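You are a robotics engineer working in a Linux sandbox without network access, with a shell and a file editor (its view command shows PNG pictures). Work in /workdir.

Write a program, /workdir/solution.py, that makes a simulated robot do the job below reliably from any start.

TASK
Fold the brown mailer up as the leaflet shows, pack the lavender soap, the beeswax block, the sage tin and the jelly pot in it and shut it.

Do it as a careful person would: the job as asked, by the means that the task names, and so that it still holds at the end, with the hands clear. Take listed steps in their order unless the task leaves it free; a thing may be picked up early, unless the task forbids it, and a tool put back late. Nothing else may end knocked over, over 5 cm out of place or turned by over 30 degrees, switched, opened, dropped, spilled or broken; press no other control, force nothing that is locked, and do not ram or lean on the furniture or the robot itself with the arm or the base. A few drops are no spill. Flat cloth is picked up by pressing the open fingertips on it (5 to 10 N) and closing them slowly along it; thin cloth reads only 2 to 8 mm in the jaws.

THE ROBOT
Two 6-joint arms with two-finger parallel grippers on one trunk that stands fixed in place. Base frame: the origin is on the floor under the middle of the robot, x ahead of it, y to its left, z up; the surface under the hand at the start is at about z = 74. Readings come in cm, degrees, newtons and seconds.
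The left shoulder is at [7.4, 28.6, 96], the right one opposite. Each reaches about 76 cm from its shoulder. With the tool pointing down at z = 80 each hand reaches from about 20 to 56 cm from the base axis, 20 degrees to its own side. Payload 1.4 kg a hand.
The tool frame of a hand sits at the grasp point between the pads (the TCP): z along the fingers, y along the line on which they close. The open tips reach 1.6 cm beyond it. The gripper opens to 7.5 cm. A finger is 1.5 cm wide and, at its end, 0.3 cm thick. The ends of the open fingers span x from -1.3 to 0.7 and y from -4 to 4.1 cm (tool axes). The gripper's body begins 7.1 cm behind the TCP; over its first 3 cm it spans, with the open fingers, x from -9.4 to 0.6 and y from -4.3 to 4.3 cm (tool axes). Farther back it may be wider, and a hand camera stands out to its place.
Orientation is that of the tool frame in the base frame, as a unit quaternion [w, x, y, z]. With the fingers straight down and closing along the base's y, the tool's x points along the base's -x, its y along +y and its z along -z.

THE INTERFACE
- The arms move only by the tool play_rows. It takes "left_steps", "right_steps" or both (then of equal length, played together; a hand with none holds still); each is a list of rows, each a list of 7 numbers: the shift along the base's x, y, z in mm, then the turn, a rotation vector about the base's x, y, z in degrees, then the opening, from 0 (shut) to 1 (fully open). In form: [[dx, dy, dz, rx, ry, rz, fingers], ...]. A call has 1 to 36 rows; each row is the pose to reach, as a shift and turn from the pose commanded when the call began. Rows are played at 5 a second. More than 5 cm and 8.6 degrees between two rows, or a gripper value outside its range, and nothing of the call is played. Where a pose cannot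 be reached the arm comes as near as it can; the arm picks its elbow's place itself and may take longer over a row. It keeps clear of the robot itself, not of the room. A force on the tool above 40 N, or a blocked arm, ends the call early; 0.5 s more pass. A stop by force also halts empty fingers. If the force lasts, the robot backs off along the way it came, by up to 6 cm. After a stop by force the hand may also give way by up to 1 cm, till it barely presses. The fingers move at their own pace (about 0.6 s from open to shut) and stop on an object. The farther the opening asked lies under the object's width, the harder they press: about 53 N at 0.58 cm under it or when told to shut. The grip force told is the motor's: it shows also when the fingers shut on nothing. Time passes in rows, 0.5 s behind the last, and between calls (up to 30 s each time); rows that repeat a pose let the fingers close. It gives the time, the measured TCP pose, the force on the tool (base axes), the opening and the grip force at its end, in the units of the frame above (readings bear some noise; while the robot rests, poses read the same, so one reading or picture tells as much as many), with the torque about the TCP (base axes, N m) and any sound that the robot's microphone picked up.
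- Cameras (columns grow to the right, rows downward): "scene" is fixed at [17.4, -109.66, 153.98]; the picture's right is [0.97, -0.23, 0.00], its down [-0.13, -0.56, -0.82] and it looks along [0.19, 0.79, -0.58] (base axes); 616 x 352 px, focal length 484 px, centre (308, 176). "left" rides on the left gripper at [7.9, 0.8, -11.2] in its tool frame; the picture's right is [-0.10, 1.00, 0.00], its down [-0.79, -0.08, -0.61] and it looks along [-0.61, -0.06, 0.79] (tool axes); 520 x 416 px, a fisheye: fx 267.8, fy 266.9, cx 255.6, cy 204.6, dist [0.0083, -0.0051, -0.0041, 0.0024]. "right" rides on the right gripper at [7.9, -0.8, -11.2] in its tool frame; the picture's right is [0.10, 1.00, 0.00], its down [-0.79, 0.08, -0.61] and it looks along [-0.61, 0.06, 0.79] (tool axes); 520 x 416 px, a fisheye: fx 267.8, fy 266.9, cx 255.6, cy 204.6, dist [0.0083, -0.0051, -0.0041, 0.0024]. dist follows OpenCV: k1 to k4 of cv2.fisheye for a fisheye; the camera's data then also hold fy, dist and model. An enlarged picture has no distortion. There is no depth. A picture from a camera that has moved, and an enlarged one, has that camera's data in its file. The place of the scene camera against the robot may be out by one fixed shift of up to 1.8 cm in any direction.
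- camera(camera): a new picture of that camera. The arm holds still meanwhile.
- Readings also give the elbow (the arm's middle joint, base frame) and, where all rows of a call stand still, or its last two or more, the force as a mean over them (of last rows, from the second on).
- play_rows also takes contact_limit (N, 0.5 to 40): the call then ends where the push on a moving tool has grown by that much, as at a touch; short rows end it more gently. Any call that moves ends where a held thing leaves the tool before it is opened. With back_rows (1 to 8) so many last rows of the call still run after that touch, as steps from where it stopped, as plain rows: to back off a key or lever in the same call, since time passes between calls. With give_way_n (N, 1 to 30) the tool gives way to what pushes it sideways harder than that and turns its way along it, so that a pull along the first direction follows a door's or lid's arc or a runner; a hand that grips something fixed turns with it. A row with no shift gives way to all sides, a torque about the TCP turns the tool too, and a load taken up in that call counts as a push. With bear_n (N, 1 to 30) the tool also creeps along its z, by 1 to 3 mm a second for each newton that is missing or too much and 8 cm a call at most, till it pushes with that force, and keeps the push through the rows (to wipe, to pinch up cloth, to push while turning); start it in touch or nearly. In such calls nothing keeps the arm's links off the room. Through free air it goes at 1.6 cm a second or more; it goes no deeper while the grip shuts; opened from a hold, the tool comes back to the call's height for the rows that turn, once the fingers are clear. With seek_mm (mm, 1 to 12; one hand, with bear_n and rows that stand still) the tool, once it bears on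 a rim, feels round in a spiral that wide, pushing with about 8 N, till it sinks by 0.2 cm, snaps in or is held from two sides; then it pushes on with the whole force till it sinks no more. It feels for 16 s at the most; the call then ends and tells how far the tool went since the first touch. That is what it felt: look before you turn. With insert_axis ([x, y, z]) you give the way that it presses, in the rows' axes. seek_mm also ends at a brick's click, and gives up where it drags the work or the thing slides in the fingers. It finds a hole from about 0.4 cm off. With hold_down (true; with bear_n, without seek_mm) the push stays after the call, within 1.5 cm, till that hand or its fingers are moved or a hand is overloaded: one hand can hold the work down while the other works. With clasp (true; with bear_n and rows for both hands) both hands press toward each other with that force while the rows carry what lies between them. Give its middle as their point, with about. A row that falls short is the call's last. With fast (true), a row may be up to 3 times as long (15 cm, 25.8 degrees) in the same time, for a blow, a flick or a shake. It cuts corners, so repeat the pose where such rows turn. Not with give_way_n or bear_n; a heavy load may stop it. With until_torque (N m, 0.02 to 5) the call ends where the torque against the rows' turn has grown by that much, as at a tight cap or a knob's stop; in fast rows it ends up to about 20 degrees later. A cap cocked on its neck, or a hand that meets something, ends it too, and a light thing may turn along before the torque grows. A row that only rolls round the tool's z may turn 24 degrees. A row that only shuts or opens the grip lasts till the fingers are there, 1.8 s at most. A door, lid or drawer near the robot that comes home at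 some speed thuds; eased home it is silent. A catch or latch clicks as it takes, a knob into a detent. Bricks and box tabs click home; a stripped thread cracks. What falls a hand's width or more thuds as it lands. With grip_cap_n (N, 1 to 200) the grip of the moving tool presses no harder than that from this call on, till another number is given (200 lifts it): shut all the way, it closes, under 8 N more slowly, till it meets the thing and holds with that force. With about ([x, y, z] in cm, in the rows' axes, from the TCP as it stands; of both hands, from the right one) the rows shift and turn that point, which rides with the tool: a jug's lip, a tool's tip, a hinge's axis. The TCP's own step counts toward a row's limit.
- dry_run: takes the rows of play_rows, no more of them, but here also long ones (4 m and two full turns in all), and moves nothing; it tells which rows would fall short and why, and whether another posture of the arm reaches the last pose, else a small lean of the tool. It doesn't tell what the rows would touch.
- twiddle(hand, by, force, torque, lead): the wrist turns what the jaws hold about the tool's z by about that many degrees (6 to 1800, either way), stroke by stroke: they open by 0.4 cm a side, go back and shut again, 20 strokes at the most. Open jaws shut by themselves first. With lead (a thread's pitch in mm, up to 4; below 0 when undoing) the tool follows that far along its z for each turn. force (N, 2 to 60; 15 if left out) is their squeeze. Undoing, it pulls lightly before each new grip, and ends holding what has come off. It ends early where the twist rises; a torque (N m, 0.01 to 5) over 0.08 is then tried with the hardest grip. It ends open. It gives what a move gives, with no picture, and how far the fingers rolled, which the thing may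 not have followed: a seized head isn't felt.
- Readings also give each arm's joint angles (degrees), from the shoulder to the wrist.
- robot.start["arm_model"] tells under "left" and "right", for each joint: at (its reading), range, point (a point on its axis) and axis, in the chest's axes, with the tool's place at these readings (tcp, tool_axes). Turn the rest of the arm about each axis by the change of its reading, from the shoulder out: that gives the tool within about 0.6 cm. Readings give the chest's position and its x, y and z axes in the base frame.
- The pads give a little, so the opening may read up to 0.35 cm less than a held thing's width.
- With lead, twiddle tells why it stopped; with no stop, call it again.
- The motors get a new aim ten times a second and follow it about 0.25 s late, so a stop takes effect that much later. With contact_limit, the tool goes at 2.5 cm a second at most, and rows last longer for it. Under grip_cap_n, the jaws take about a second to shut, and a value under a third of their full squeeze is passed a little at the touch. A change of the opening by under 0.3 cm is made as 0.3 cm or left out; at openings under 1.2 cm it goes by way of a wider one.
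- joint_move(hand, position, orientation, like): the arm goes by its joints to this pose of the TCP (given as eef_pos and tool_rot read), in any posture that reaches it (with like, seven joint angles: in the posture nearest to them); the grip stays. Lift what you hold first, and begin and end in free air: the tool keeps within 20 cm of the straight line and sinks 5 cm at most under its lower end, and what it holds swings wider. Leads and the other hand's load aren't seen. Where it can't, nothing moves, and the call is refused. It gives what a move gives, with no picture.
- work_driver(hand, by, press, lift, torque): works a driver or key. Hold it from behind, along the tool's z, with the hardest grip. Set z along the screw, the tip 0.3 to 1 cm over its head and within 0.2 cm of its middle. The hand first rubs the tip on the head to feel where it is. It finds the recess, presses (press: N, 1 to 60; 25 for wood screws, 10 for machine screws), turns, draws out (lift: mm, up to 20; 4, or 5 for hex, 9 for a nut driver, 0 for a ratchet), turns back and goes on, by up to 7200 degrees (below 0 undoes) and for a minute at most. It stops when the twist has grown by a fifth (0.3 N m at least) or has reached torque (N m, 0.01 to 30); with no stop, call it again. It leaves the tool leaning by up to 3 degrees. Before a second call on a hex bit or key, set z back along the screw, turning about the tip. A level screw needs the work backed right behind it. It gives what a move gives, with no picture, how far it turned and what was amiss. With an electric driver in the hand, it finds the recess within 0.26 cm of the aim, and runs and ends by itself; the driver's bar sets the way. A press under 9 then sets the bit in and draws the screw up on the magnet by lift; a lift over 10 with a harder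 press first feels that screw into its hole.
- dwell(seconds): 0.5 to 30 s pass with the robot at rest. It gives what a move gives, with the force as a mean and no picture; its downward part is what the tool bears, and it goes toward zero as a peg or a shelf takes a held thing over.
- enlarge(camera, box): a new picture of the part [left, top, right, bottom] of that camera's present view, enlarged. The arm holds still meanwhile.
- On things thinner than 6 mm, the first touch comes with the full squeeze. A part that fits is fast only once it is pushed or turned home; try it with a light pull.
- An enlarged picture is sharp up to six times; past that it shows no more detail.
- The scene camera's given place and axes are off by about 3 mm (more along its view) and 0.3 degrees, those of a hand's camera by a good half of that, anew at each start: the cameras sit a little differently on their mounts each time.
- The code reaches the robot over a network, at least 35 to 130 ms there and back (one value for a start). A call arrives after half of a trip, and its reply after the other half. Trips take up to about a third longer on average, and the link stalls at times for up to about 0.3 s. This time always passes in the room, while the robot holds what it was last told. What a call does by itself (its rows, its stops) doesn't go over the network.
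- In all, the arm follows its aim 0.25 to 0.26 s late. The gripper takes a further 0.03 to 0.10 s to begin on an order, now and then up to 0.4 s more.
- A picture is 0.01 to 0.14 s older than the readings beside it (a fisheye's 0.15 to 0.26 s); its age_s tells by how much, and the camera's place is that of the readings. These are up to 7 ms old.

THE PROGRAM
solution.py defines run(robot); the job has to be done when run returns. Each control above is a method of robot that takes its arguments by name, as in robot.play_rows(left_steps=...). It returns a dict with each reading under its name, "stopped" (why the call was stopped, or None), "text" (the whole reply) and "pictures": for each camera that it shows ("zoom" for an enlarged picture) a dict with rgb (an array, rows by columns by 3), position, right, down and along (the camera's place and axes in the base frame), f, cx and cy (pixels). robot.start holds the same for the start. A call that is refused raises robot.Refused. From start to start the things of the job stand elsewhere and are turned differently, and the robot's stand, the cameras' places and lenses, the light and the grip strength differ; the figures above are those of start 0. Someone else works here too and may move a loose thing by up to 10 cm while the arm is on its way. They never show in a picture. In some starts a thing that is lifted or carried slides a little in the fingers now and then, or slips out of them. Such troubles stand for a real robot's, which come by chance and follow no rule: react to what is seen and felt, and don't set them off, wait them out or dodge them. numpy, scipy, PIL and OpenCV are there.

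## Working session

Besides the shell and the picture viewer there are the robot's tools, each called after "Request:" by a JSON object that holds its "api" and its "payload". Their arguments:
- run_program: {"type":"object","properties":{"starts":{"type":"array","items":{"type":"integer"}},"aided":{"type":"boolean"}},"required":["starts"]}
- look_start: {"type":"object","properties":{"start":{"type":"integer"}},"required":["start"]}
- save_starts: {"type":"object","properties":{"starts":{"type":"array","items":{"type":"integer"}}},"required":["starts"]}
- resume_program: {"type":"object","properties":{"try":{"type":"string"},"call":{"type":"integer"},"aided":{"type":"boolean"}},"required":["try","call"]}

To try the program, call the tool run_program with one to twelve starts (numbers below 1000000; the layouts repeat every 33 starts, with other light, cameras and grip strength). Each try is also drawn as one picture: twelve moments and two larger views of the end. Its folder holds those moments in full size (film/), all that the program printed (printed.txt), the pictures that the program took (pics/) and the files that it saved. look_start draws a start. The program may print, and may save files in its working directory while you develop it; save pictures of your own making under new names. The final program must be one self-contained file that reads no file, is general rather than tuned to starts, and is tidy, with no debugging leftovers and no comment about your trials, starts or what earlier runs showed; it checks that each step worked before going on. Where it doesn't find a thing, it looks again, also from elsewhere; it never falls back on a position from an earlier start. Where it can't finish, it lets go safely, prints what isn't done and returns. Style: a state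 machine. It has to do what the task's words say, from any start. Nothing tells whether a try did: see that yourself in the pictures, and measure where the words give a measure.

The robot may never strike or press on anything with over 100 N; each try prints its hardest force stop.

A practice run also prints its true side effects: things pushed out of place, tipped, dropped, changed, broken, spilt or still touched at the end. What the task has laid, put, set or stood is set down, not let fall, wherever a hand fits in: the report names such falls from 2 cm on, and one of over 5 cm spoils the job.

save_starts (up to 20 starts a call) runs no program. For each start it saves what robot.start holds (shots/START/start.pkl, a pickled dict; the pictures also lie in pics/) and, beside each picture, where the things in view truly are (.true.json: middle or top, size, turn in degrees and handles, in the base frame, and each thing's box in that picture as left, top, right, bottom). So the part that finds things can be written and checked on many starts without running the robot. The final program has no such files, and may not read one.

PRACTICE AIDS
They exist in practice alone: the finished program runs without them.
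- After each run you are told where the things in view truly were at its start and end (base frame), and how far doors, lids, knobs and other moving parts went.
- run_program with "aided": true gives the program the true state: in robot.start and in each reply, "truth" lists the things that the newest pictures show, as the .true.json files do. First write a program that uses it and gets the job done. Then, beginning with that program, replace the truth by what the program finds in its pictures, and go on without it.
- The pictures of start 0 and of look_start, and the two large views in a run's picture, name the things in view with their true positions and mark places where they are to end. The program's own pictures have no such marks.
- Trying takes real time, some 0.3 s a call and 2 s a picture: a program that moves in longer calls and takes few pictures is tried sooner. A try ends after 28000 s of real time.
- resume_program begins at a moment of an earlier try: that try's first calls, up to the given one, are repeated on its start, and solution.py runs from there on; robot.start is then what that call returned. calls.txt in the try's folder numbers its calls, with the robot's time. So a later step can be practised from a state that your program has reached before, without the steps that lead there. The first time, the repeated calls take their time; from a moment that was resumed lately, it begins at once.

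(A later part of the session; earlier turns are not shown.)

```bash
cd /workdir/dev; cat src/c_fit.py src/d_world.py
```

```text
# ---------------------------------------------------------------- fitting the mailer to a picture

def make_edge_samples(step=0.45):
    """Points along the panels' outlines: panel, place in the blank, outward direction, panel beyond a crease."""
    index, places, outward = [], [], []
    for i, name in enumerate(NAMES):
        outline = PANELS[name][3]
        for a, b in zip(outline, np.roll(outline, -1, axis=0)):
            length = np.linalg.norm(b - a)
            if length < 0.7:
                continue
            n = np.array([b[1] - a[1], a[0] - b[0]]) / length
            if inside_outline(outline, ((a + b) / 2 + 0.02 * n)[None])[0]:
                n = -n
            for s in (np.arange(round(length / step)) + 0.5) / round(length / step):
                index.append(i)
                places.append(a + s * (b - a))
                outward.append(n)
    index, places, outward = np.array(index), np.array(places), np.array(outward)
    beyond = np.full(len(index), -1)
    for i, name in enumerate(NAMES):
        beyond[inside_outline(PANELS[name][3], places + 0.05 * outward)] = i
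    return index, np.c_[places, np.full(len(index), CARD / 2)], np.c_[outward, np.zeros(len(index))], beyond


EDGE_PANEL, EDGE_PLACE, EDGE_OUT, EDGE_BEYOND = make_edge_samples()


def first_hit(poses, origin, targets):
    """For rays from origin through targets: the nearest panel met, and where (1 = at the target)."""
    best, which = np.full(len(targets), np.inf), np.full(len(targets), -1)
    for i, name in enumerate(NAMES):
        back = inverse(poses[name])
        o = apply(back, origin)
        d = apply(back, targets) - o
        face = CARD if o[2] > CARD / 2 else 0.0
        s = (face - o[2]) / np.where(np.abs(d[:, 2]) < 1e-9, 1e-9, d[:, 2])
        hit = (s > 0) & (s < best)
        hit[hit] = inside_outline(PANELS[name][3], o[:2] + s[hit, None] * d[hit, :2])
        best[hit], which[hit] = s[hit], i
    return which, best


ANCESTORS = np.zeros((len(NAMES), len(NAMES)), bool)
for _i, _name in enumerate(NAMES):
    if PANELS[_name][0] is not None:
        ANCESTORS[_i] = ANCESTORS[NAMES.index(PANELS[_name][0])]
        ANCESTORS[_i, _i] = True


def dots(a, b):
    return np.einsum('ni,ni->n', a, b)


def subset(edges, which):
    return {key: values[which] for key, values in edges.items()}


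def sample(image, pixels):
    pixels = np.asarray(pixels, np.float32)
    return cv2.remap(image, pixels[..., 0], pixels[..., 1], cv2.INTER_LINEAR, borderMode=cv2.BORDER_REPLICATE)


def prepare(view):
    """Brightness and brownness of each pixel, and where the picture shows the robot or nothing."""
    if hasattr(view, 'features'):
        return
    rgb = cv2.GaussianBlur(view.rgb.astype(np.float32), (0, 0), 0.7)
    light = np.log(rgb.mean(axis=2) + 10)
    brown = np.log((rgb[..., 0] + 10) / (rgb[..., 2] + 10))
    bright = np.percentile(light, 85)
    lit = light > bright - 0.45
    view.white = np.percentile(brown[lit], 10)
    dark = ((light < bright - 0.75) & (brown < view.white + 0.2)) | (light < bright - 1.7)
    dark = cv2.morphologyEx(dark.astype(np.uint8), cv2.MORPH_OPEN, np.ones((5, 5), np.uint8))
    dark[[0, -1], :] = dark[:, [0, -1]] = 1
    view.hidden = cv2.dilate(dark, np.ones((5, 5), np.uint8))
    view.features = np.dstack([light, brown, view.hidden.astype(np.float32)])


def visible_edges(view, camera, angles):
    """The mailer's edges that a camera (its pose in the mailer's frame) should see."""
    poses = panel_poses(angles)
    all_poses = np.array([poses[n] for n in NAMES])
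    T = all_poses[EDGE_PANEL]
    eye = camera[:3, 3]
    middle = np.einsum('nij,nj->ni', T[:, :3, :3], EDGE_PLACE) + T[:, :3, 3]
    out = np.einsum('nij,nj->ni', T[:, :3, :3], EDGE_OUT)
    sight = eye - middle
    sight /= np.linalg.norm(sight, axis=1, keepdims=True)
    facing = dots(T[:, :3, 2], sight)
    face = T[:, :3, 2] * np.sign(facing)[:, None]
    crease = EDGE_BEYOND >= 0
    bent = dots(T[:, :3, 2], all_poses[EDGE_BEYOND, :3, 2]) < 0.9
    cut_seen = (dots(out, sight) > 0) & ~crease
    P = middle + face * np.where(cut_seen, -CARD / 2, CARD / 2)[:, None] - out * (crease & (facing > 0))[:, None] * CARD / 2
    to_camera = inverse(camera)
    Pc = apply(to_camera, P)
    pixel = view.project(Pc)
    i = np.flatnonzero((pixel > 3).all(axis=1) & (pixel < (view.width - 4, view.height - 4)).all(axis=1)
                       & (Pc[:, 2] > 1) & (np.abs(facing) > 0.07) & (bent | ~crease))
    own, _ = first_hit(poses, eye, middle[i] + face[i] * CARD / 2 - 0.2 * out[i])
    i = i[own == EDGE_PANEL[i]]
    tangent = view.project(apply(to_camera, P[i] + 0.05 * np.cross(face[i], out[i]))) - pixel[i]
    normal = np.c_[tangent[:, 1], -tangent[:, 0]] / np.linalg.norm(tangent, axis=1, keepdims=True)
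    normal *= np.sign(dots(normal, view.project(apply(to_camera, P[i] + 0.05 * out[i])) - pixel[i]))[:, None]
    behind, depth = first_hit(poses, eye, apply(camera, view.rays(pixel[i] + 4 * normal)))
    step = np.abs(dots(all_poses[behind, :3, 2], face[i])) < 0.9
    step |= ~crease[i] & (depth - np.linalg.norm(Pc[i], axis=1) > 1.5)
    edges = dict(panel=EDGE_PANEL[i], point=Pc[i], pixel=pixel[i], normal=normal, outline=behind < 0)
    return subset(edges, (behind < 0) | step)


def edge_slopes(view, camera, angles, edges):
    """Pixels by which each edge moves with the camera's pose and with the fold angles."""
    shifts = np.stack([view.project(edges['point'] + 0.01 * e) - edges['pixel'] for e in np.eye(3)], axis=2) / 0.01
    slope = np.einsum('ni,nij->nj', edges['normal'], shifts)
    poses, by_angle = panel_poses(angles), np.zeros((len(slope), len(NAMES)))
    for k, name in enumerate(NAMES):
        T = inverse(camera) @ poses[name]
        motion = np.cross(T[:3, :3] @ PANELS[name][2], edges['point'] - apply(T, PANELS[name][1]))
        by_angle[:, k] = ANCESTORS[edges['panel'], k] * dots(slope, motion) * np.pi / 180
    return np.c_[-slope, np.cross(slope, edges['point'])], by_angle


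def edge_strength(view, edges, reach):
    """How much the picture looks like each edge, at each whole pixel across it."""
    if not len(edges['pixel']):
        return np.zeros((0, 2 * reach + 1))
    offsets = np.arange(-reach - 3, reach + 4)
    line = edges['pixel'][:, None] + offsets[None, :, None] * edges['normal'][:, None]
    side = np.c_[edges['normal'][:, 1], -edges['normal'][:, 0]][:, None]
    profile = sum(sample(view.features, line + k * side) for k in (-1.5, 0, 1.5)) / 3
    fall = (profile[:, 1:-5] + profile[:, 2:-4] - profile[:, 4:-2] - profile[:, 5:-1]) / 2
    strength = np.where(edges['outline'][:, None], fall[..., 1] - 0.5 * fall[..., 0],
                        0.8 * np.abs(fall[..., 0]) + 0.4 * np.abs(fall[..., 1]))
    hidden = (profile[:, 1:-5, 2] + profile[:, 5:-1, 2]) > 0
    return np.where(hidden, 0.0, np.maximum(strength, 1e-3))


def trust_in(strength):
    return np.clip((strength - 0.06) / 0.12, 0, 1)


def agreement(view, camera, angles, reach=2):
    """Edges that the picture bears out count for a shape; those that it does not, against."""
    edges = visible_edges(view, camera, angles)
    s = edge_strength(view, edges, reach)
    found = trust_in((s * (1 - 0.04 * np.arange(-reach, reach + 1) ** 2)).max(axis=1, initial=0))
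    return ((found - np.where(edges['outline'], 0.45, 0.3)) * (s.min(axis=1, initial=1) > 0)).sum()


def best_camera_shift(view, edges, covariance):
    """The change of the camera's pose, drawn from its covariance, that best lays the outline on the picture."""
    random = np.random.default_rng(0)
    edges = subset(edges, slice(None, None, 1 + len(edges['pixel']) // 150))
    root, best = np.linalg.cholesky(covariance + 1e-9 * np.eye(6)), np.zeros((1, 6))
    for count, scale, blur in ((1500, 1.2, 5.0), (800, 0.4, 3.5), (500, 0.15, 2.0)):
        soft = cv2.GaussianBlur(view.features, (0, 0), blur)
        draws = np.vstack([best, best[random.integers(len(best), size=count)] + scale * random.normal(size=(count, 6))])
        shifts = draws @ root.T
        pixels = view.project(np.einsum('kni,kij->knj', edges['point'] - shifts[:, None, :3], Rot.from_rotvec(shifts[:, 3:]).as_matrix()))
        inner, outer = [sample(soft, pixels + k * 1.5 * blur * edges['normal']) for k in (-1, 1)]
        score = (np.clip(inner[..., 1] - outer[..., 1], -0.3, 0.3) * (inner[..., 2] + outer[..., 2] < 0.4)).sum(axis=1)
        best = draws[np.argsort(0.15 * (draws ** 2).sum(axis=1) - score)[:12]]
    return root @ best[0]


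# ---------------------------------------------------------------- what the robot believes

SIDES = ('left', 'right')
SIGN = {'left': 1, 'right': -1}
OTHER = {'left': 'right', 'right': 'left'}
OFFSET_SPREAD = np.array([0.6, 1.5, 2.5, 3.5, 2.0, 2.5])
PLAY_SPREAD = np.array([0.15, 0.3, 0.4, 0.55, 0.4, 0.75])
JOINT_FRICTION = np.array([0.18, 1.1, 0.7, 0.8, 0.7, 0.95])
JOINT_STIFFNESS = np.array([80.0, 80, 80, 10, 10, 10])
BOX, FOLDS = slice(36, 42), slice(42, 42 + len(NAMES))


def read_pose(reply, side):
    w, x, y, z = reply[side + '_tool_rot']
    return pose(Rot.from_quat([x, y, z, w]).as_matrix(), reply[side + '_eef_pos'])


class Belief:
    """Kalman estimate of each arm's errors (joint offsets, foot, tool, play in the
    gears), of the mailer's pose and of its fold angles."""

    def __init__(self, chains):
        self.chains = chains
        self.box = flat_pose(38, 0, 0)
        self.x = np.zeros(FOLDS.stop)
        arm = np.r_[OFFSET_SPREAD, [1.2] * 3, [0.3] * 3, PLAY_SPREAD]
        self.P = np.diag(np.r_[arm, arm, 20, 20, 0.02, 0.001, 0.001, 1.0, [0.2] * len(NAMES)] ** 2)
        for side in SIDES:
            q, _ = chains[side].solve(pose(turn(Z, -30 * SIGN[side]) @ np.diag([-1.0, 1, -1]), (35, 12 * SIGN[side], 85)))
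            J = self.arm_jacobian(side, q, self.tool(side, q)[:3, 3])[:3]
            self.P = np.linalg.inv(np.linalg.inv(self.P) + J.T @ J / 0.6 ** 2)

    def copy(self):
        other = object.__new__(Belief)
        other.chains, other.box, other.x, other.P = self.chains, self.box.copy(), self.x.copy(), self.P.copy()
        return other

    def errors(self, side):
        x = self.x[18 * SIDES.index(side):]
        return x[:6] + x[12:18], x[6:9], x[9:12]

    def tool(self, side, q):
        """Where the tool truly is at these joint readings."""
        joints, foot, tip = self.errors(side)
        return pose(p=foot) @ self.chains[side].forward(q + joints)[0] @ pose(p=tip)

    def joints_for(self, side, T, near):
        joints, foot, tip = self.errors(side)
        chain = self.chains[side]
        q, room = chain.solve(pose(p=-foot) @ T @ pose(p=-tip), None if near is None else near + joints)
        q = q - joints
        return q, room if room <= -90 else chain.room(q)

    def postures(self, side, poses):
        """The same for many poses at once."""
        joints, foot, tip = self.errors(side)
        chain = self.chains[side]
        Q, near = chain.postures(pose(p=-foot) @ poses @ pose(p=-tip))
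        return Q - joints, np.where(near, chain.room(Q - joints), -90.0)

    def arm_jacobian(self, side, q, point):
        """Shift and turn (base axes) of a point on the hand for each entry of the state."""
        joints, foot, _ = self.errors(side)
        T, points, axes = self.chains[side].forward(q + joints)
        J, k = np.zeros((6, len(self.x))), 18 * SIDES.index(side)
        J[:, k:k + 6] = J[:, k + 12:k + 18] = np.vstack([np.cross(axes, point - foot - points).T, axes.T]) * np.pi / 180
        J[:3, k + 6:k + 9] = np.eye(3)
        J[:3, k + 9:k + 12] = T[:3, :3]
        return J

    def camera(self, side, q, mount):
        """A hand camera's pose in the mailer's frame, and how it changes with the state."""
        C = self.tool(side, q) @ mount
        J = self.arm_jacobian(side, q, C[:3, 3])
        axes = self.box[:3, :3]
        J[:3, 36:39] = -axes
        J[:3, 39:42] = -np.cross(axes.T, C[:3, 3] - self.box[:3, 3]).T
        J[3:, 39:42] = -axes
        return inverse(self.box) @ C, np.vstack([C[:3, :3].T @ J[:3], C[:3, :3].T @ J[3:]])

    def shifted(self, dx):
        other = self.copy()
        other.x = self.x + dx
        other.x[BOX] = 0
        other.box = self.box @ twist(dx[BOX])
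        return other

    def measured(self, row, miss, spread):
        gain = self.P @ row / (row @ self.P @ row + spread ** 2)
        other = self.shifted(gain * miss)
        other.P = self.P - np.outer(gain, row @ self.P)
        return other

    @property
    def angles(self):
        return dict(zip(NAMES, self.x[FOLDS]))

    @property
    def doubts(self):
        return dict(zip(NAMES, np.sqrt(np.diag(self.P)[FOLDS])))

    def reset(self, i, spread):
        self.P[i, :] = self.P[:, i] = 0
        self.P[i, i] = spread ** 2

    def expect(self, name, angle, spread):
        i = FOLDS.start + NAMES.index(name)
        self.x[i] = angle
        self.reset(i, spread)

    def nudged(self, shift, degrees):
        """The mailer may have slid by about this much."""
        for i, spread in ((36, shift), (37, shift), (41, np.radians(degrees))):
            self.P[i, i] += spread ** 2

    def joints_moved(self, side, travel):
        """The play in a joint is taken up anew as it moves."""
        k = 18 * SIDES.index(side) + 12
        keep = np.ones(len(self.x))
        keep[k:k + 6] = np.exp(-np.abs(travel) / 6.0)
        self.x *= keep
        self.P = self.P * np.outer(keep, keep)
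        self.P[range(k, k + 6), range(k, k + 6)] += (1 - keep[k:k + 6] ** 2) * PLAY_SPREAD ** 2


def refine(prior, dx, shot, panels, reaches):
    """Draws the belief onto the edges of these panels; gives the change, its information and each panel's share of matched edges."""
    view, dx = shot['view'], dx.copy()
    information = total = np.linalg.inv(prior.P)
    matched, seen = np.zeros(len(NAMES)), np.zeros(len(NAMES))
    for reach in reaches:
        now = prior.shifted(dx)
        camera, by_state = now.camera(shot['side'], shot['q'], shot['mount'])
        edges = visible_edges(view, camera, now.angles)
        edges = subset(edges, panels[edges['panel']] & (edges['outline'] | (reach <= 4)))
        if len(edges['panel']) < 10:
            continue
        s = edge_strength(view, edges, reach)
        k = np.clip(s.argmax(axis=1), 1, 2 * reach - 1)
        n = np.arange(len(k))
        a, b, c = s[n, k - 1], s[n, k], s[n, k + 1]
        miss = k - reach + np.clip(0.5 * (a - c) / np.minimum(a - 2 * b + c, -1e-6), -1, 1)
        trust = trust_in(b) * (a > 0) * (c > 0)
        by_camera, by_angle = edge_slopes(view, camera, now.angles, edges)
        J = by_camera @ by_state
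        J[:, FOLDS] = by_angle
        step = np.zeros(len(dx))
        for scale in (reach, reach / 2, reach / 4):
            w = trust / (1 + ((miss - J @ step) / max(scale, 0.8)) ** 2) ** 2 / np.where(edges['outline'], 4, 16)
            total = information + J.T @ (w[:, None] * J)
            step = np.linalg.solve(total, J.T @ (w * miss) - information @ dx)
        dx += step
        matched = np.bincount(edges['panel'], trust * (np.abs(miss - J @ step) < 1.8), len(NAMES))
        seen = np.bincount(edges['panel'], s[:, reach] > 0, len(NAMES))
    return dx, total, matched, seen


def observe(prior, shot):
    """The belief after one picture, and the share of the mailer's edges that it found (None where too few are in view)."""
    view = shot['view']
    prepare(view)
    doubtful = np.sqrt(np.diag(prior.P)[FOLDS]) > 2.6
    sure = ~(ANCESTORS & doubtful).any(axis=1)
    dx = np.zeros(len(prior.x))
    camera, J = prior.camera(shot['side'], shot['q'], shot['mount'])
    edges = visible_edges(view, camera, prior.angles)
    edges = subset(edges, edges['outline'] & sure[edges['panel']])
    if len(edges['panel']) >= 15:
        S = J @ prior.P @ J.T
        by_camera, _ = edge_slopes(view, camera, prior.angles, edges)
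        if np.median(dots(by_camera @ S, by_camera)) > 4.0 ** 2:
            dx = prior.P @ J.T @ np.linalg.solve(S + np.diag([1e-4] * 3 + [1e-6] * 3), best_camera_shift(view, edges, S))
        dx = refine(prior, dx, shot, sure, (8, 5, 3))[0]
    now = prior.shifted(dx)
    camera, angles = now.camera(shot['side'], shot['q'], shot['mount'])[0], now.angles
    for k in np.flatnonzero(doubtful):
        name, mean, doubt = NAMES[k], prior.angles[NAMES[k]], prior.doubts[NAMES[k]]
        offsets = np.arange(0, min(2.7 * doubt, 100), 1.5 if ANCESTORS[:, k].sum() > 3 else 3.0)
        offsets = [d for d in np.r_[offsets, -offsets[1:]] if -25 < mean + d < 185]
        angles[name] = mean + max(offsets, key=lambda d: agreement(view, camera, {**angles, name: mean + d}) - 0.7 * (d / doubt) ** 2)
        dx[FOLDS.start + k] = angles[name] - mean
    panels = np.ones(len(NAMES), bool)
    for reaches in ((4, 3), (3, 3)):
        dx, total, matched, seen = refine(prior, dx, shot, panels, reaches)
        if reaches[0] == 4:
            share = matched.sum() / seen.sum() if seen.sum() >= 25 else None
            for k in np.flatnonzero(doubtful):
                if matched @ ANCESTORS[:, k] < 4 + 0.3 * seen @ ANCESTORS[:, k]:
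                    panels &= ~ANCESTORS[:, k]
                    dx[FOLDS.start + k] = 0
    if share is None or share < 0.35:
        return prior, share
    result = prior.shifted(dx)
    result.P = np.linalg.inv(total)
    return result, share
```

```bash
cd /workdir/dev; cat src/e_body.py src/g_things.py
```

```text
# ---------------------------------------------------------------- moving the arms

OPEN = 7.5
TIP = 1.6


class Trouble(Exception):
    """A step did not go as it should."""


class Way:
    """A pose for a tool to pass, with its opening (None: as before) and the force (N) that its tip is to exert."""

    def __init__(self, T, grip=None, push=(0, 0, 0)):
        self.T, self.grip, self.push = T, grip, np.array(push, float)

    def carried(self, frame):
        return Way(frame @ self.T, self.grip, frame[:3, :3] @ self.push)


def ways(path):
    return [w if isinstance(w, Way) else Way(w) for w in (path if isinstance(path, list) else [path])]


class Arm:
    def __init__(self, side, chain, reply):
        self.side, self.chain = side, chain
        self.read(reply)
        self.rest()
        self.grip = min(self.width, OPEN)

    def read(self, reply):
        self.read_pose = read_pose(reply, self.side)
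        self.q, _ = self.chain.solve(self.read_pose, np.array(reply[self.side + '_joint angles'], float)[self.chain.used])
        self.width = reply[self.side + '_width']
        self.force = np.array(reply[self.side + '_force'], float)

    def rest(self):
        self.command, self.aim, self.lead, self.push = self.read_pose, self.q.copy(), np.zeros(6), np.zeros(3)
        self.arrivals = 0

    def braced(self, Q, push):
        """The joint angles to ask for, so that the soft joints stand at Q while the tip pushes."""
        R, p, points, axes = self.chain.forward_many(np.atleast_2d(Q))
        torque = np.cross(axes, (p + TIP * R[:, :, 2])[:, None] - points) @ push / 100
        return Q + np.degrees(torque / JOINT_STIFFNESS)

    def commanded(self, aim, lead, push):
        q = self.braced(aim, push)[0] + lead
        return self.chain.forward(np.clip(q, self.chain.range[:, 0] + 2.5, self.chain.range[:, 1] - 2.5))[0]

    def arrived(self):
        """After a long move through free air: works off any standing offset between command and reading."""
        self.arrivals += 1
        due = self.chain.forward(self.aim - 0.15 * self.lead)[0]
        distance, angle = gap(due, self.read_pose)
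        share = max(0.8 / self.arrivals, 0.25) * min(1.0, 2.0 / (distance + 0.01), 6.0 / (angle + 0.01))
        got = blend(due, self.read_pose, share)
        self.command = pose(self.command[:3, :3] @ due[:3, :3].T @ got[:3, :3], self.command[:3, 3] + got[:3, 3] - due[:3, 3])


class Body:
    """The two arms, moved by where their tools truly are."""

    def __init__(self, robot):
        self.robot = robot
        chains = make_chains(robot.start)
        self.arms = {side: Arm(side, chains[side], robot.start) for side in SIDES}
        self.belief = Belief(chains)

    def tool(self, side):
        return self.belief.tool(side, self.arms[side].q)

    def aimed(self, side):
        return self.belief.tool(side, self.arms[side].aim)

    def take(self, reply):
        for side, arm in self.arms.items():
            before = arm.q
            arm.read(reply)
            self.belief.joints_moved(side, arm.q - before)
        self.reply = reply

    def play(self, plans, **options):
        """Plays rows of (joint aim, lead against friction, push, opening) for one or both arms."""
        for first in range(0, len(next(iter(plans.values()))), 36):
            steps, asked = {}, {}
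            for side, plan in plans.items():
                arm = self.arms[side]
                asked[side] = [(arm.commanded(*row[:3]), *row) for row in plan[first:first + 36]]
                steps[side + '_steps'] = [[*(10 * (T[:3, 3] - arm.command[:3, 3])).tolist(),
                                           *np.degrees(rotvec(T[:3, :3] @ arm.command[:3, :3].T)).tolist(),
                                           float(np.clip(grip / OPEN, 0, 1))] for T, _, _, _, grip in asked[side]]
            reply = self.robot.play_rows(**steps, **options)
            self.take(reply)
            short = dict(re.findall(r'(left|right) hand out of reach.*?row (\d+)', reply['text']))
            last = min(map(int, short.values()), default=0) - 1
            for side in plans:
                arm = self.arms[side]
                arm.command, arm.aim, arm.lead, arm.push, arm.grip = asked[side][last]
                if reply['stopped'] or side in short:
                    arm.rest()
            if reply['stopped'] or short:
                return False
        return True

    def move(self, paths, speed=2.5, hold=0, ramp=3.0, leading=0.85, **options):
        """Takes the tools along their ways (base frame), the two in step; speed is in cm a row."""
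        paths = {side: [Way(self.aimed(side), self.arms[side].grip, self.arms[side].push)] + ways(path) for side, path in paths.items()}
        legs = max(len(path) for path in paths.values()) - 1
        counts = np.ones(legs, int)
        for path in paths.values():
            path += [path[-1]] * (legs + 1 - len(path))
            for i, (a, b) in enumerate(zip(path, path[1:])):
                distance, angle = gap(a.T, b.T)
                strain = np.linalg.norm(b.push - a.push)
                counts[i] = max(counts[i], 1 + int(max(distance / speed, angle / min(6.0, 4 * speed)) + strain / ramp))
        plans = {side: [] for side in paths}
        for side, path in paths.items():
            arm = self.arms[side]
            q, lead, grip = arm.aim, arm.lead, arm.grip
            for a, b, count in zip(path, path[1:], counts):
                before, grip = grip, grip if b.grip is None else b.grip
                for s in np.arange(1, count + 1) / count:
                    aim, room = self.belief.joints_for(side, blend(a.T, b.T, s), q)
                    if room < 1.0:
                        raise Trouble(f'the {side} hand cannot reach {np.round(b.T[:3, 3], 1)}')
                    lead = np.clip(lead + np.clip(3 * (aim - q), -0.6, 0.6), -leading * JOINT_FRICTION, leading * JOINT_FRICTION)
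                    q = aim
                    plans[side].append((q, lead, a.push + s * (b.push - a.push), before + s * (grip - before)))
            plans[side] += [plans[side][-1]] * hold
        return self.play(plans, **options)

    def follow(self, side, path, grip):
        """Takes one arm through these postures."""
        arm = self.arms[side]
        plan, lead = [], arm.lead
        for a, b in zip(path, path[1:]):
            poses = [arm.chain.forward(a + s * (b - a))[0] for s in np.linspace(0, 1, 9)]
            distance, angle = 8 * np.max([gap(A, B) for A, B in zip(poses, poses[1:])], axis=0)
            count = 1 + int(max(distance / 2.6, angle / 6.0))
            for s in np.arange(1, count + 1) / count:
                lead = np.clip(lead + np.clip(3 * (b - a) / count, -0.6, 0.6), -0.85 * JOINT_FRICTION, 0.85 * JOINT_FRICTION)
                plan.append((a + s * (b - a), lead, np.zeros(3)))
            if len(path) > 2:
                plan.append(plan[-1])
        grips = np.linspace(arm.grip, grip, len(plan) + 1)[1:]
        done = self.play({side: [(*row, g) for row, g in zip(plan, grips)]})
        if done and len(plan) > 5:
            arm.arrived()
        return done

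    def settle(self, sides, within=0.12, tries=3):
        """Works off what joint friction has left between aim and reading; in free air only."""
        for _ in range(tries):
            plans = {}
            for side in sides:
                arm = self.arms[side]
                distance, angle = gap(self.tool(side), self.aimed(side))
                if distance > within or angle > 10 * within:
                    miss = arm.aim - arm.q
                    pull = arm.lead + miss
                    back = (miss * pull < 0.25 * JOINT_FRICTION * np.abs(miss)) & (np.abs(miss) > 0.15)
                    lead = np.where(back, np.sign(miss) * 0.7 * JOINT_FRICTION, arm.lead + 0.9 * miss)
                    plans[side] = [(arm.aim, np.clip(lead, -2.5 * JOINT_FRICTION, 2.5 * JOINT_FRICTION), arm.push, arm.grip)]
            if not plans:
                return
            self.play(plans)

    def felt(self, side, height):
        """The lowest corner of the fingertips rests on something of this height."""
        arm = self.arms[side]
        corners = apply(self.tool(side), [(x, y * (arm.width / 2 + t), TIP) for x in (-0.6, 0.6) for y in (-1, 1) for t in (0, 0.3)])
        lowest = corners[corners[:, 2].argmin()]
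        miss = height - lowest[2]
        if abs(miss) < 1.0:
            self.belief = self.belief.measured(self.belief.arm_jacobian(side, arm.q, lowest)[2], miss, 0.05)
        return miss

    def shoot(self, side):
        view = View(self.robot.camera(camera=side)['pictures'][side])
        arm = self.arms[side]
        return dict(side=side, view=view, q=arm.q.copy(), mount=inverse(arm.read_pose) @ view.read_pose, width=arm.width)

    def look(self, side):
        shot = self.shoot(side)
        self.belief, support = observe(self.belief, shot)
        return support


# ---------------------------------------------------------------- the goods

class Thing:
    """One of the goods. Its frame lies in the middle of its underside, x along its length."""

    def __init__(self, name, size, round_):
        self.name, self.size, self.round = name, np.array(size), round_
        self.pose, self.packed = None, False
        if round_:
            rim = np.array([heading(a) for a in range(0, 360, 15)]) * size[0] / 2
        else:
            rim = np.array([np.array([x, y, 0]) * self.size / 2 for s in np.linspace(-1, 1, 11) for t in (-1, 1) for x, y in ((s, t), (t, s))])
        self.shell = np.vstack([rim + z * Z for z in np.linspace(0.3, size[2], 5)] + [rim * k + size[2] * Z for k in (0.3, 0.65)])

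    def points(self):
        return apply(self.pose, self.shell)

    def held(self, lean):
        """The tool's pose (own frame) as it holds the thing by its sides, the fingers leaning like this."""
        along = leaning(0, lean)
        tip = self.size[2] / 2 * Z + 0.7 * along
        tip[2] = max(tip[2], 0.5 + 0.6 * abs(along[0]))
        return hand(tip, along, -X)

    def load(self, lean):
        """Balls (tool frame) that fill it as it is held."""
        radius = self.size[2] / 2 + 0.3
        reach = np.maximum(self.size[:2] / 2 - 0.7 * radius, 0)
        centres = [(x * reach[0], y * reach[1], self.size[2] / 2) for x in (-1, 0, 1) for y in (-1, 1)]
        return np.c_[apply(inverse(self.held(lean)), centres), np.full(6, radius)]

    def settings(self):
        """The ways in which it can be taken up or set down, turned and a little tilted, and how bad each is."""
        yaws = range(0, 360, 15 if self.round else 180)
        tilts = [(X, 0)] + [(X, a * s) for a in (6, 12, 17) for s in (1, -1)] + [(Y, 8), (Y, -8)]
        poses = [pose(turn(Z, yaw) @ turn(axis, tilt), abs(np.radians(tilt)) * (self.size[1::-1] @ axis[:2]) / 2 * Z)
                 for yaw in yaws for axis, tilt in tilts]
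        return np.array(poses), np.array([(tilt / 20) ** 2 for _ in yaws for _, tilt in tilts])


def make_things():
    return [Thing('jelly pot', (4.3, 4.3, 3.9), True), Thing('sage tin', (4.9, 4.9, 2.4), True),
            Thing('lavender soap', (7.0, 4.4, 2.4), False), Thing('beeswax block', (6.4, 3.2, 2.0), False)]
```

```bash
cd /workdir/dev; cat src/f_plan.py
```

```text
# ---------------------------------------------------------------- keeping clear of things

PLATE_FRONT, PLATE_TOP = 15.0, 90.5
BLADE = ((1.2, -0.5, 0.4), (0.0, -1.5, 0.55), (-1.5, -2.8, 1.0), (-3.0, -4.0, 1.5), (-4.4, -5.4, 2.1), (-5.6, -8.2, 2.3))


def hand_balls(width):
    """Balls (x, y, z, radius; tool frame) that fill the hand, the fingers first."""
    fingers = [(x, s * min(width / 2 + t / 2, 4.3 - t / 2), z, max(t / 2, 0.3))
               for z, far, t in BLADE for s in (1, -1)
               for x in np.linspace(0.65 - max(t / 2, 0.3), far, 2 + int(-far / 1.8))]
    body = [(x, y, -7.55, 1.25) for x in (-8.3, -5.7, -3.1, -0.5) for y in (-3.2, -1.1, 1.1, 3.2)]
    wrist = [(-4.45, 0, z, 3.2) for z in (-11.0, -14.5, -18.0)]
    camera = [(7.9, 0, -11.2, 2.2), (4.5, 0, -11.3, 1.0), (2.5, 0, -11.3, 1.0), (0, 0, -11.3, 1.5)]
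    return np.array(fingers + body + wrist + camera), len(fingers)


def arm_balls(belief, side, Q, width, load=None):
    """Centres (postures, balls, 3) and radii of the balls that fill hand and forearm."""
    joints, foot, tip = belief.errors(side)
    R, p, points, axes = belief.chains[side].forward_many(np.atleast_2d(Q) + joints)
    balls, _ = hand_balls(width)
    if load is not None:
        balls = np.vstack([balls, load])
    s = np.linspace(0, 1, 6)[None, :, None]
    centres = np.concatenate([np.einsum('nij,mj->nmi', R, balls[:, :3] + tip) + p[:, None],
                              points[:, 2:3] * (1 - s) + points[:, 3:4] * s,
                              points[:, 4:5] + np.array([0.0, 3.8])[:, None] * axes[:, 4:5]], axis=1) + foot
    return centres, np.r_[balls[:, 3], 6.5, 6.5, 6.0, 5.2, 4.4, 4.4, 3.8, 4.3]


def room_needed(width, count):
    """Room (cm) that each of an arm's balls should keep from the things; none for the fingertips."""
    balls, _ = hand_balls(width)
    away = np.hypot(balls[:, 0], TIP - balls[:, 2])
    return np.r_[np.where(away < 2.0, 0.0, np.minimum(0.13 * away, 1.3)), np.full(count - len(balls), 1.5)]


def penalty(ratio):
    """Small where there is more room than needed (ratio 1), steep where there is none."""
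    return np.exp(np.minimum(3 * (0.5 - ratio), 8))


def make_panel_points(step=0.7):
    grid = np.stack(np.meshgrid(np.arange(-13, 31, step), np.arange(-24, 24, step)), -1).reshape(-1, 2)
    points = {}
    for i, name in enumerate(NAMES):
        inner = grid[inside_outline(PANELS[name][3], grid)]
        points[name] = np.vstack([np.c_[inner, np.full(len(inner), CARD / 2)], EDGE_PLACE[EDGE_PANEL == i]])
    return points


PANEL_POINTS = make_panel_points()


def mailer_points(box, angles, names=NAMES):
    poses = panel_poses(angles)
    return np.vstack([apply(box @ poses[name], PANEL_POINTS[name]) for name in names])


def room_to_plate(centres, radii):
    beyond = np.maximum(centres[..., [0, 2]] - (PLATE_FRONT, PLATE_TOP), 0)
    return (np.linalg.norm(beyond, axis=-1) - radii).min(axis=-1)


def room_between(centres, radii, others):
    """Per posture, the room between its balls and other balls (x, y, z, radius)."""
    room = np.full(len(centres), 50.0)
    for k in np.flatnonzero(radii > 0.5) if len(others) else ():
        room = np.minimum(room, (cdist(centres[:, k], others[:, :3]) - others[:, 3]).min(axis=1) - radii[k])
    return room


class Route:
    """Finds a way in joint space that keeps one arm off the table, the robot and a cloud of points."""

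    def __init__(self, belief, side, width, cloud, other, load=None):
        self.belief, self.side, self.width, self.load = belief, side, width, load
        self.tree, self.other = cKDTree(cloud), other
        self.range = belief.chains[side].range + (6, -6)
        self.random = np.random.default_rng(0)

    def room(self, Q):
        """Per posture: room (cm) to the things, the table, the robot's plate and the other arm."""
        centres, radii = arm_balls(self.belief, self.side, Q, self.width, self.load)
        things = (self.tree.query(centres, distance_upper_bound=12.0)[0] - radii).min(axis=1)
        table = (centres[..., 2] - radii).min(axis=1) - TABLE
        return np.c_[things, table, room_to_plate(centres, radii), room_between(centres, radii, self.other)]

    def free(self, a, b):
        count = 2 + int(np.abs(b - a) @ (0.9, 0.9, 0.8, 0.5, 0.4, 0.25) / 1.2)
        Q = a + np.linspace(0, 1, count)[:, None] * (b - a)
        need = np.tile((2.2, 2.0, 1.0, 3.5), (count, 1))
        for end, room in self.ends:
            away = np.abs(Q - end) @ (0.7, 0.7, 0.6, 0.4, 0.3, 0.15)
            need = np.minimum(need, room - 0.25 + 0.12 * np.maximum(away[:, None] - 3, 0))
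        return (self.room(Q[::4]) >= need[::4]).all() and (self.room(Q) >= need).all()

    def find(self, start, goal):
        self.ends = list(zip((start, goal), self.room(np.array([start, goal]))))
        if self.free(start, goal):
            return [start, goal]
        trees = [[[start]], [[goal]]]
        for attempt in range(700):
            mine, theirs = trees[attempt % 2], trees[1 - attempt % 2]
            spread = np.array([14, 14, 16, 18, 18, 20]) * min(0.4 + attempt / 60, 2.0)
            aim = start + self.random.random() * (goal - start) + spread * self.random.normal(size=6)
            aim = np.clip(aim, *self.range.T)
            branch = min(mine, key=lambda path: np.abs(path[-1] - aim).sum())
            reach = np.abs(aim - branch[-1]).max()
            aim = branch[-1] + (aim - branch[-1]) * min(1.0, self.random.uniform(4, 40) / reach)
            if not self.free(branch[-1], aim):
                continue
            mine.append(branch + [aim])
            for path in sorted(theirs, key=lambda path: np.abs(path[-1] - aim).sum())[:2]:
                if self.free(aim, path[-1]):
                    whole = mine[-1] + path[::-1]
                    return self.shortened(whole if attempt % 2 == 0 else whole[::-1])
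        return None

    def shortened(self, path):
        for _ in range(2):
            path = [a + s * (b - a) for a, b in zip(path, path[1:]) for s in (0, 0.5)] + [path[-1]]
            short, i = [path[0]], 0
            while i < len(path) - 1:
                i = next((j for j in range(len(path) - 1, i + 1, -1) if self.free(path[i], path[j])), i + 1)
                short.append(path[i])
            path = short
        return path


# ---------------------------------------------------------------- choosing how a hand stands

AWKWARD = 3.0
NOTHING = np.zeros((0, 4))


def hand(tip, along, back):
    """Tool pose with the fingers' ends at tip, pointing along, the camera's side towards back."""
    z = unit(along)
    x = unit(np.asarray(back, float) - z * np.dot(back, z))
    return pose(np.array([x, np.cross(z, x), z]).T, np.asarray(tip, float) - TIP * z)


def pad(tip, along, back, push, width):
    """The same for the open finger whose inner face leads in the direction of push."""
    T = hand(tip, along, back)
    return T @ pose(p=np.sign(T[:3, 1] @ push) * width / 2 * Y)


def drawn_back(T, distance):
    return T @ pose(p=-distance * Z)


def leaning(towards, degrees):
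    """Finger direction: down, leaning by degrees towards a heading."""
    return heading(towards) * np.sin(np.radians(degrees)) - Z * np.cos(np.radians(degrees))


def slanting(ahead, left):
    """Finger direction: down, leaning by these degrees towards x and towards y."""
    return unit([np.tan(np.radians(ahead)), np.tan(np.radians(left)), -1])


def make_attitudes():
    """Turns of a hand: fingers down or leaning by up to 70 degrees, rolled in steps of 20."""
    return np.array([turn(heading(towards + 90), -lean) @ turn(Z, back) @ np.diag([1.0, -1, -1])
                     for lean in range(0, 71, 10)
                     for towards in np.linspace(0, 360, max(1, round(36 * np.sin(np.radians(lean)))), endpoint=False)
                     for back in range(0, 360, 20)])


ATTITUDES = make_attitudes()


def touching(point, towards, attitudes=ATTITUDES):
    """Poses, one for each attitude, in which the shut fingertips touch this point as they push towards a direction."""
    poses = np.tile(np.eye(4), (len(attitudes), 1, 1))
    proud = np.abs(towards @ attitudes[:, :, :2]) @ (0.6, 0.3)
    poses[:, :3, :3] = attitudes
    poses[:, :3, 3] = point - proud[:, None] * towards - TIP * attitudes[:, :, 2]
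    return poses


class Station:
    """Poses (mailer frame) among which a hand is to choose at one point of its way. folds: the fold angles that
    will have changed by then; spare: the panels that the hand is to touch there."""

    def __init__(self, poses, grip=0.0, push=(0, 0, 0), folds=None, spare=(), dislike=0.0):
        self.poses, self.grip, self.push = np.array(poses), grip, np.array(push, float)
        self.folds, self.spare, self.dislike = folds or {}, spare, dislike + np.zeros(len(poses))

    def way(self, i):
        return Way(self.poses[i], self.grip, self.push)


class Course:
    """The pose that a hand has chosen at each of its stations, and the greatest awkwardness among them."""

    def __init__(self, side, stations, picks, cost):
        self.side, self.stations, self.picks, self.cost = side, stations, picks, cost
        self.ways = [station.way(i) for station, i in zip(stations, picks)]


class Planner(Body):
    """Chooses poses and routes that keep clear of the mailer, the other things and the robot."""

    def __init__(self, robot):
        super().__init__(robot)
        self.cloud = np.array([[200.0, 0, 0]])

    def balls(self, side, Q=None, width=None):
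        arm = self.arms[side]
        Q = np.vstack([arm.q, arm.braced(arm.aim, arm.push)]) if Q is None else Q
        centres, radii = arm_balls(self.belief, side, Q, arm.width if width is None else width)
        balls = np.c_[centres.reshape(-1, 3), np.tile(radii, len(centres))]
        return balls[balls[:, 3] > 0.5]

    def swept(self, course):
        """Balls that fill the room which an arm takes up along its course."""
        box, balls = self.belief.box, []
        for way in course.ways:
            q = self.belief.postures(course.side, box @ way.T[None])[0]
            balls.append(self.balls(course.side, np.vstack([q, self.arms[course.side].braced(q, box[:3, :3] @ way.push)]), way.grip))
        balls = np.vstack(balls)
        return balls[np.unique(np.round(balls * (1, 1, 1, 10)), axis=0, return_index=True)[1]]

    def mailer(self, folds=None, spare=()):
        return mailer_points(self.belief.box, {**self.belief.angles, **(folds or {})}, [name for name in NAMES if name not in spare])

    def awkwardness(self, side, station, others=NOTHING, cloud=NOTHING[:, :3], wanted=True):
        """For each pose of a station, a cost that grows as it nears the joints' ends, the things, the robot or other balls."""
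        arm, box = self.arms[side], self.belief.box
        Q, room = self.belief.postures(side, box @ station.poses)
        braced = arm.braced(Q, box[:3, :3] @ station.push)
        room = np.minimum(room, arm.chain.room(braced) + 2)
        total = np.full(len(Q), np.inf)
        i = np.flatnonzero((room > 3) & np.isfinite(station.dislike) & wanted)
        if not len(i):
            return total
        centres, radii = arm_balls(self.belief, side, Q[i], station.grip)
        need = room_needed(station.grip, len(radii))
        k = need > 0
        card = cKDTree(np.vstack([self.mailer(station.folds, station.spare), cloud])).query(centres[:, k], distance_upper_bound=9.0)[0]
        free = np.minimum(card - CARD / 2, centres[:, k, 2] - TABLE) - radii[k]
        cost = penalty(room[i] / 14) + penalty((free / need[k]).min(axis=1)) + station.dislike[i]
        keep = cost < max(cost.min(), AWKWARD) + 2
        i, cost, centres = i[keep], cost[keep], centres[keep]
        free = cKDTree(self.cloud).query(centres, distance_upper_bound=9.0)[0] - radii
        both = np.concatenate([centres, arm_balls(self.belief, side, braced[i], station.grip)[0]], axis=1), np.r_[radii, radii]
        total[i] = (cost + penalty((free / np.maximum(need, 0.4)).min(axis=1))
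                    + penalty((room_between(*both, others) - 1.5) / 3) + penalty((room_to_plate(*both) - 1) / 2))
        return total

    def plan_rigid(self, side, stations, **surroundings):
        """The course that takes the same pose of each station, with the least awkwardness."""
        costs = []
        for station in stations:
            costs.append(self.awkwardness(side, station, wanted=np.isfinite(costs[-1]) if costs else True, **surroundings))
        best = int(np.argmin(np.mean(costs, axis=0) + np.max(costs, axis=0)))
        return Course(side, stations, [best] * len(stations), max(cost[best] for cost in costs))

    def plan_supple(self, side, stations, **surroundings):
        """The course with the least awkwardness and turning in all."""
        costs = [self.awkwardness(side, station, **surroundings) for station in stations]
        usable = [np.argsort(cost)[:max(1, min(500, np.isfinite(cost).sum()))] for cost in costs]
        quats = [Rot.from_matrix(station.poses[i, :3, :3]).as_quat() for station, i in zip(stations, usable)]
        total, came = costs[0][usable[0]], []
        for k in range(1, len(stations)):
            turned = 2 * np.degrees(np.arccos(np.minimum(np.abs(quats[k - 1] @ quats[k].T), 1)))
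            paths = total[:, None] + (turned / 32) ** 2 + np.maximum(turned - 35, 0)
            came.append(paths.argmin(axis=0))
            total = paths.min(axis=0) + costs[k][usable[k]]
        chain = [int(total.argmin())]
        for step in reversed(came):
            chain.insert(0, step[chain[0]])
        picks = [i[k] for i, k in zip(usable, chain)]
        return Course(side, stations, picks, max(total.min() / len(stations), *(cost[i] for cost, i in zip(costs, picks))))

    def posture(self, side, T):
        q, room = self.belief.joints_for(side, T, None)
        if room < 1.0:
            raise Trouble(f'the {side} hand cannot reach {np.round(T[:3, 3], 1)}')
        return q

    def route(self, side, way, load=None):
        """Postures that take one tool through free air to a pose (base frame); None if no way is found."""
        arm = self.arms[side]
        width = max(arm.grip if way.grip is None else way.grip, arm.width)
        route = Route(self.belief, side, width, np.vstack([self.cloud, self.mailer()]), self.balls(OTHER[side]), load)
        return route.find(arm.aim, self.posture(side, way.T))
```

```bash
cd /workdir/dev; cat src/h_skills.py | head -260
```

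```text
# ---------------------------------------------------------------- skills of the hands

SUFFIX = {'left': 'L', 'right': 'R'}
MOMENT = dict(front=31, back=31, lid=28, tuck=26, frontear=9, backear=9, wing=17, outer=20)
UPRIGHT = ATTITUDES[ATTITUDES[:, 2, 2] < -0.7]
FLOOR_SPOTS = [(u, v, CARD) for u in (-2.5, 0, 2.5) for v in (-6, -3, 0, 3, 6)]


def spot_on(angles, panel, spot, sense=1):
    """A point on a panel's outer face, and the direction of the push that folds it; with sense -1 the inner face."""
    T = panel_poses(angles)[panel]
    return apply(T, [*spot, CARD * (sense < 0)]), sense * T[:3, 2]


def lever(angles, crease, point, towards):
    origin, axis = crease_of(angles, crease)
    return np.cross(point - origin, towards) @ axis


def tipping(spots, force, way):
    """For each spot that is held down with this force: a cost that grows as a push comes near to tipping or turning the mailer."""
    point, push = apply(way.T, TIP * Z), way.push
    load = force + 1.0 - push[2]
    centre = (force * spots[:, :2] - push[2] * point[:2] + push[:2] * (point[2] - 0.6 * spots[:, 2:])) / load
    turning = np.abs(np.cross(point - spots, push * (1, 1, 0))[:, 2]) / (5 * load)
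    return penalty(((6.15, 9.83) - np.abs(centre)).min(axis=1) / 3.5) * (point[2] > 2) + turning ** 2


def crease_of(angles, name):
    T = panel_poses(angles)[name]
    return apply(T, PANELS[name][1]), T[:3, :3] @ PANELS[name][2]


def pinching(spot, directions):
    """Poses (flat blank's frame) that pinch the card at a spot, the fingers pointing in these directions."""
    return np.array([hand(np.r_[spot, CARD / 2] + TIP * heading(a), heading(a), heading(a + b)) for a in directions for b in (90, -90)])


def stages(first, last, step):
    return np.linspace(first, last, 2 + int(abs(last - first) / step))


class Hands(Planner):
    """What the hands can do to the mailer and the goods. Poses are in the mailer's frame."""

    def __init__(self, robot):
        super().__init__(robot)
        self.holder = None
        self.most = dict.fromkeys(NAMES, 0.0)
        self.keep = 0.66

    def here(self, side):
        return inverse(self.belief.box) @ self.tool(side)

    def meant(self, side):
        return inverse(self.belief.box) @ self.aimed(side)

    def tip(self, side):
        return apply(self.here(side), TIP * Z)

    def go(self, paths, **options):
        return self.move({side: [way.carried(self.belief.box) for way in ways(path)] for side, path in paths.items()}, **options)

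    def grip(self, sides, width, **options):
        self.go({side: Way(self.meant(side), width) for side in sides}, hold=3, **options)

    def bring(self, side, way, load=None):
        """Takes a hand to a pose through free air; the other hand makes room if it is idle."""
        way, other = way.carried(self.belief.box), OTHER[side]
        idle = other != self.holder
        centres, radii = arm_balls(self.belief, side, self.posture(side, way.T), OPEN)
        if idle and room_between(centres, radii, self.balls(other))[0] < 5:
            self.retire(other)
        path = self.route(side, way, load)
        if path is None and idle:
            self.retire(other)
            path = self.route(side, way, load)
        if path is None or not self.follow(side, path, self.arms[side].grip if way.grip is None else way.grip):
            raise Trouble(f'no free way for the {side} hand to {np.round(way.T[:3, 3], 1)}')

    def retire(self, side):
        s = SIGN[side]
        way = Way(hand((31, 29 * s, TABLE + 21), leaning(-50 * s, 28), heading(150 * s)))
        if gap(way.T, self.aimed(side))[0] > 1:
            path = self.route(side, way)
            if path is None or not self.follow(side, path, self.arms[side].grip):
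                raise Trouble(f'the {side} hand cannot get out of the way')

    def withdraw(self, sides, distance):
        """Draws the fingers back along their length, as far as the arms reach."""
        paths = {}
        for side in sides:
            poses = np.array([drawn_back(self.aimed(side), d) for d in np.linspace(distance, 0, 10)])
            paths[side] = poses[np.argmax(self.belief.postures(side, poses)[1] > 4)]
        self.move(paths, speed=1.5)

    def approach(self, course):
        self.bring(course.side, course.ways[0])
        self.settle([course.side])
        self.belief.nudged(0.15, 0.5)
        self.watch(course.side)

    def watch(self, side):
        return self.look(side)

    # holding the mailer down

    def plan_hold(self, course, spots, force):
        """How the other hand can press on one of these spots, clear of a course; no stations if it does so already."""
        side = OTHER[course.side]
        moving = np.vstack([self.mailer(station.folds)[::2] for station in course.stations[::2] + course.stations[-1:]])
        surroundings = dict(others=self.swept(course), cloud=moving)

        def unsteady(places):
            places = np.array(places)
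            on_floor = (np.abs(places[:, :2]) < (6.15, 9.83)).all(axis=1)
            return on_floor * np.max([tipping(places, force, way) for way in course.ways], axis=0)

        if self.holder == side and cdist([self.tip(side)], spots).min() < 2.2:
            cost = self.awkwardness(side, Station([self.meant(side)], push=-force * Z, dislike=unsteady([self.tip(side)])), **surroundings)[0]
            if cost < 1.2:
                return Course(side, [], [], cost)
        poses = np.vstack([touching(np.array(spot), -Z, UPRIGHT) for spot in spots])
        dislike = 3 * (1 + poses[:, 2, 2]) + np.repeat(unsteady(spots), len(UPRIGHT))
        stations = [Station(poses, push=-force * Z, dislike=dislike), Station(shifted(poses, 3 * Z))]
        return self.plan_rigid(side, stations, **surroundings)

    def hold(self, course, force):
        if not course.stations:
            return
        side, (down, above) = course.side, course.ways
        self.let_go()
        self.bring(side, above)
        self.settle([side], 0.3)
        self.watch(side)
        self.go({side: [shifted(down.T, -0.4 * Z), Way(shifted(down.T, -0.2 * Z), None, -4 * Z)]}, speed=0.7)
        self.felt(side, apply(self.belief.box @ down.T, TIP * Z)[2] - np.abs(down.T[2, :2]) @ (0.6, 0.3))
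        self.go({side: Way(self.here(side), None, -force * Z)})
        self.holder = side

    def let_go(self):
        if self.holder:
            side, self.holder = self.holder, None
            self.go({side: [self.here(side), shifted(self.here(side), 3 * Z)]}, speed=1.2)

    def prepare(self, options, force=18):
        """Of several (planner of a course, spots to hold), takes one that both hands can do, and gets them there."""
        plans = []
        for planner, spots in options:
            course = planner()
            if course.cost < AWKWARD:
                hold = self.plan_hold(course, spots, force)
                plans.append((max(course.cost, hold.cost), course, hold))
                if plans[-1][0] < 1.0:
                    break
        cost, course, hold = min(plans, key=lambda plan: plan[0], default=(np.inf, None, None))
        if cost >= AWKWARD:
            raise Trouble('the hands find no room')
        self.hold(hold, force)
        self.approach(course)
        return course

    def shove(self, side, path, speed=1.0):
        """One hand pushes along its ways while the holder leans against the level part of the push."""
        paths = {side: path}
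        if self.holder:
            T, down = self.meant(self.holder), self.arms[self.holder].push[2]
            paths[self.holder] = [Way(T, None, (*(-0.6 * way.push[:2]), down)) for way in path]
        if not self.go(paths, speed=speed):
            raise Trouble(f'the {side} hand was stopped')

    # folding

    def rest_of(self, most):
        """The angle to which a crease springs back after it was held at this one."""
        return self.keep * max(most - 14, 0)

    def spring(self, crease, angle, sense=1):
        """The moment (N cm) with which a crease resists at this angle."""
        full = MOMENT[crease.rstrip('LR')]
        if sense < 0:
            return full * np.clip((self.belief.angles[crease] - 10 - angle) / 40, 0, 1)
        most = max(angle, self.most[crease])
        rest = self.rest_of(most)
        return full * np.clip((angle - rest) / max(most - rest, 13), 0, 1)

    def loaded(self, touch, folds):
        """Fold angles and force as a touch (panel, spot, sense) holds the first of these folds; the other creases give."""
        angles, crease = {**self.belief.angles, **folds}, next(iter(folds))
        point, towards = spot_on(angles, *touch)
        force = self.spring(crease, angles[crease], touch[2]) / abs(lever(angles, crease, point, towards))
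        locked = min(angles['innerL'], angles['innerR']) > 75
        for name in np.array(NAMES)[ANCESTORS[NAMES.index(touch[0])]]:
            if name not in folds:
                stiffness = 13 if locked and name == 'back' else MOMENT[name.rstrip('LR')] / 11
                angles[name] += np.clip(force * lever(angles, name, point, towards) / stiffness, -11, 11)
        return angles, force

    def finger_station(self, touch, folds, off=0.0, attitudes=ATTITUDES):
        """A fingertip on a spot, or off cm before it."""
        angles, force = ({**self.belief.angles, **folds}, 0) if off else self.loaded(touch, folds)
        point, towards = spot_on(angles, *touch)
        facing = attitudes[:, :, 2] @ towards
        dislike = (0.15 + 0.04 * force) * np.sqrt(np.maximum(1 - facing ** 2, 0)) + 6 * np.maximum(0.15 - facing, 0)
        return Station(touching(point - off * towards, towards, attitudes), 0, force * towards, angles, dislike=dislike)

    def plan_push(self, side, touch, marks, off=1.2, **surroundings):
        """A fingertip's course through these folds."""
        before = self.finger_station(touch, marks[0], off)
        stations = [Station(drawn_back(before.poses, 4.0), folds=marks[0]), before] + [self.finger_station(touch, folds) for folds in marks]
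        course = self.plan_supple(side, stations, **surroundings)
        course.touch, course.marks = touch, marks
        return course

    def push_way(self, course, k, folds=None, off=0.0):
        """The way at mark k of a push (k need not be whole), by what is known now."""
        i = min(int(k), len(course.marks) - 2)
        attitude = blend(course.ways[i + 2].T, course.ways[i + 3].T, k - i)[None, :3, :3]
        return self.finger_station(course.touch, folds or course.marks[k], off, attitude).way(0)

    def reached(self, course, folds):
        """The angle to which the fingertip, as it reads, has pushed the first of these folds."""
        angles, crease = self.loaded(course.touch, folds)[0], next(iter(folds))
        point, towards = spot_on(angles, *course.touch)
        origin, axis = crease_of(angles, crease)
        contact = self.tip(course.side) + np.abs(towards @ self.here(course.side)[:3, :2]) @ (0.6, 0.3) * towards
        return folds[crease] + angle_about(axis, point - origin, contact - origin)

    def bend(self, crease, touches, to, dwell=0, off=1.2):
        """Pushes a crease round to an angle with a fingertip. touches: (hand, panel, spot on it, spots to hold)."""
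        first = self.belief.angles[crease]
        angles, sense = stages(first, to, 24), np.sign(to - first)
        course = self.prepare([(partial(self.plan_push, side, (panel, spot, sense), [{crease: a} for a in angles], off), holds)
                               for side, panel, spot, holds in touches])
        side = course.side

        def way(angle, off=0.0):
            return self.push_way(course, np.interp(sense * angle, sense * angles, range(len(angles))), {crease: angle}, off)

        self.go({side: way(first, off)}, speed=1.2)
        self.shove(side, [way(a) for a in stages(first, to, 12)])
        aim = to
        for _ in range(3):
            got = self.reached(course, {crease: to})
            if sense * (to - got) < 3:
                break
            aim += np.clip(1.2 * (to - got), -12, 12)
            self.shove(side, [way(aim)])
        if dwell:
            self.robot.dwell(seconds=dwell)
        if sense > 0:
            self.most[crease] = max(self.most[crease], got - 2 - (0 if dwell else 0.12 * got))
            rest = min(self.rest_of(self.most[crease]), got)
        else:
            rest = got + 0.45 * max(first - 16 - got, 0)
            self.most[crease] = min(self.most[crease], 14 + (rest + 16) / self.keep)
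        self.shove(side, [way(a) for a in stages(to, rest - 3 * sense, 12)[1:]] + [way(rest - 3 * sense, off)], speed=1.2)
        self.withdraw([side], 4.5)
```

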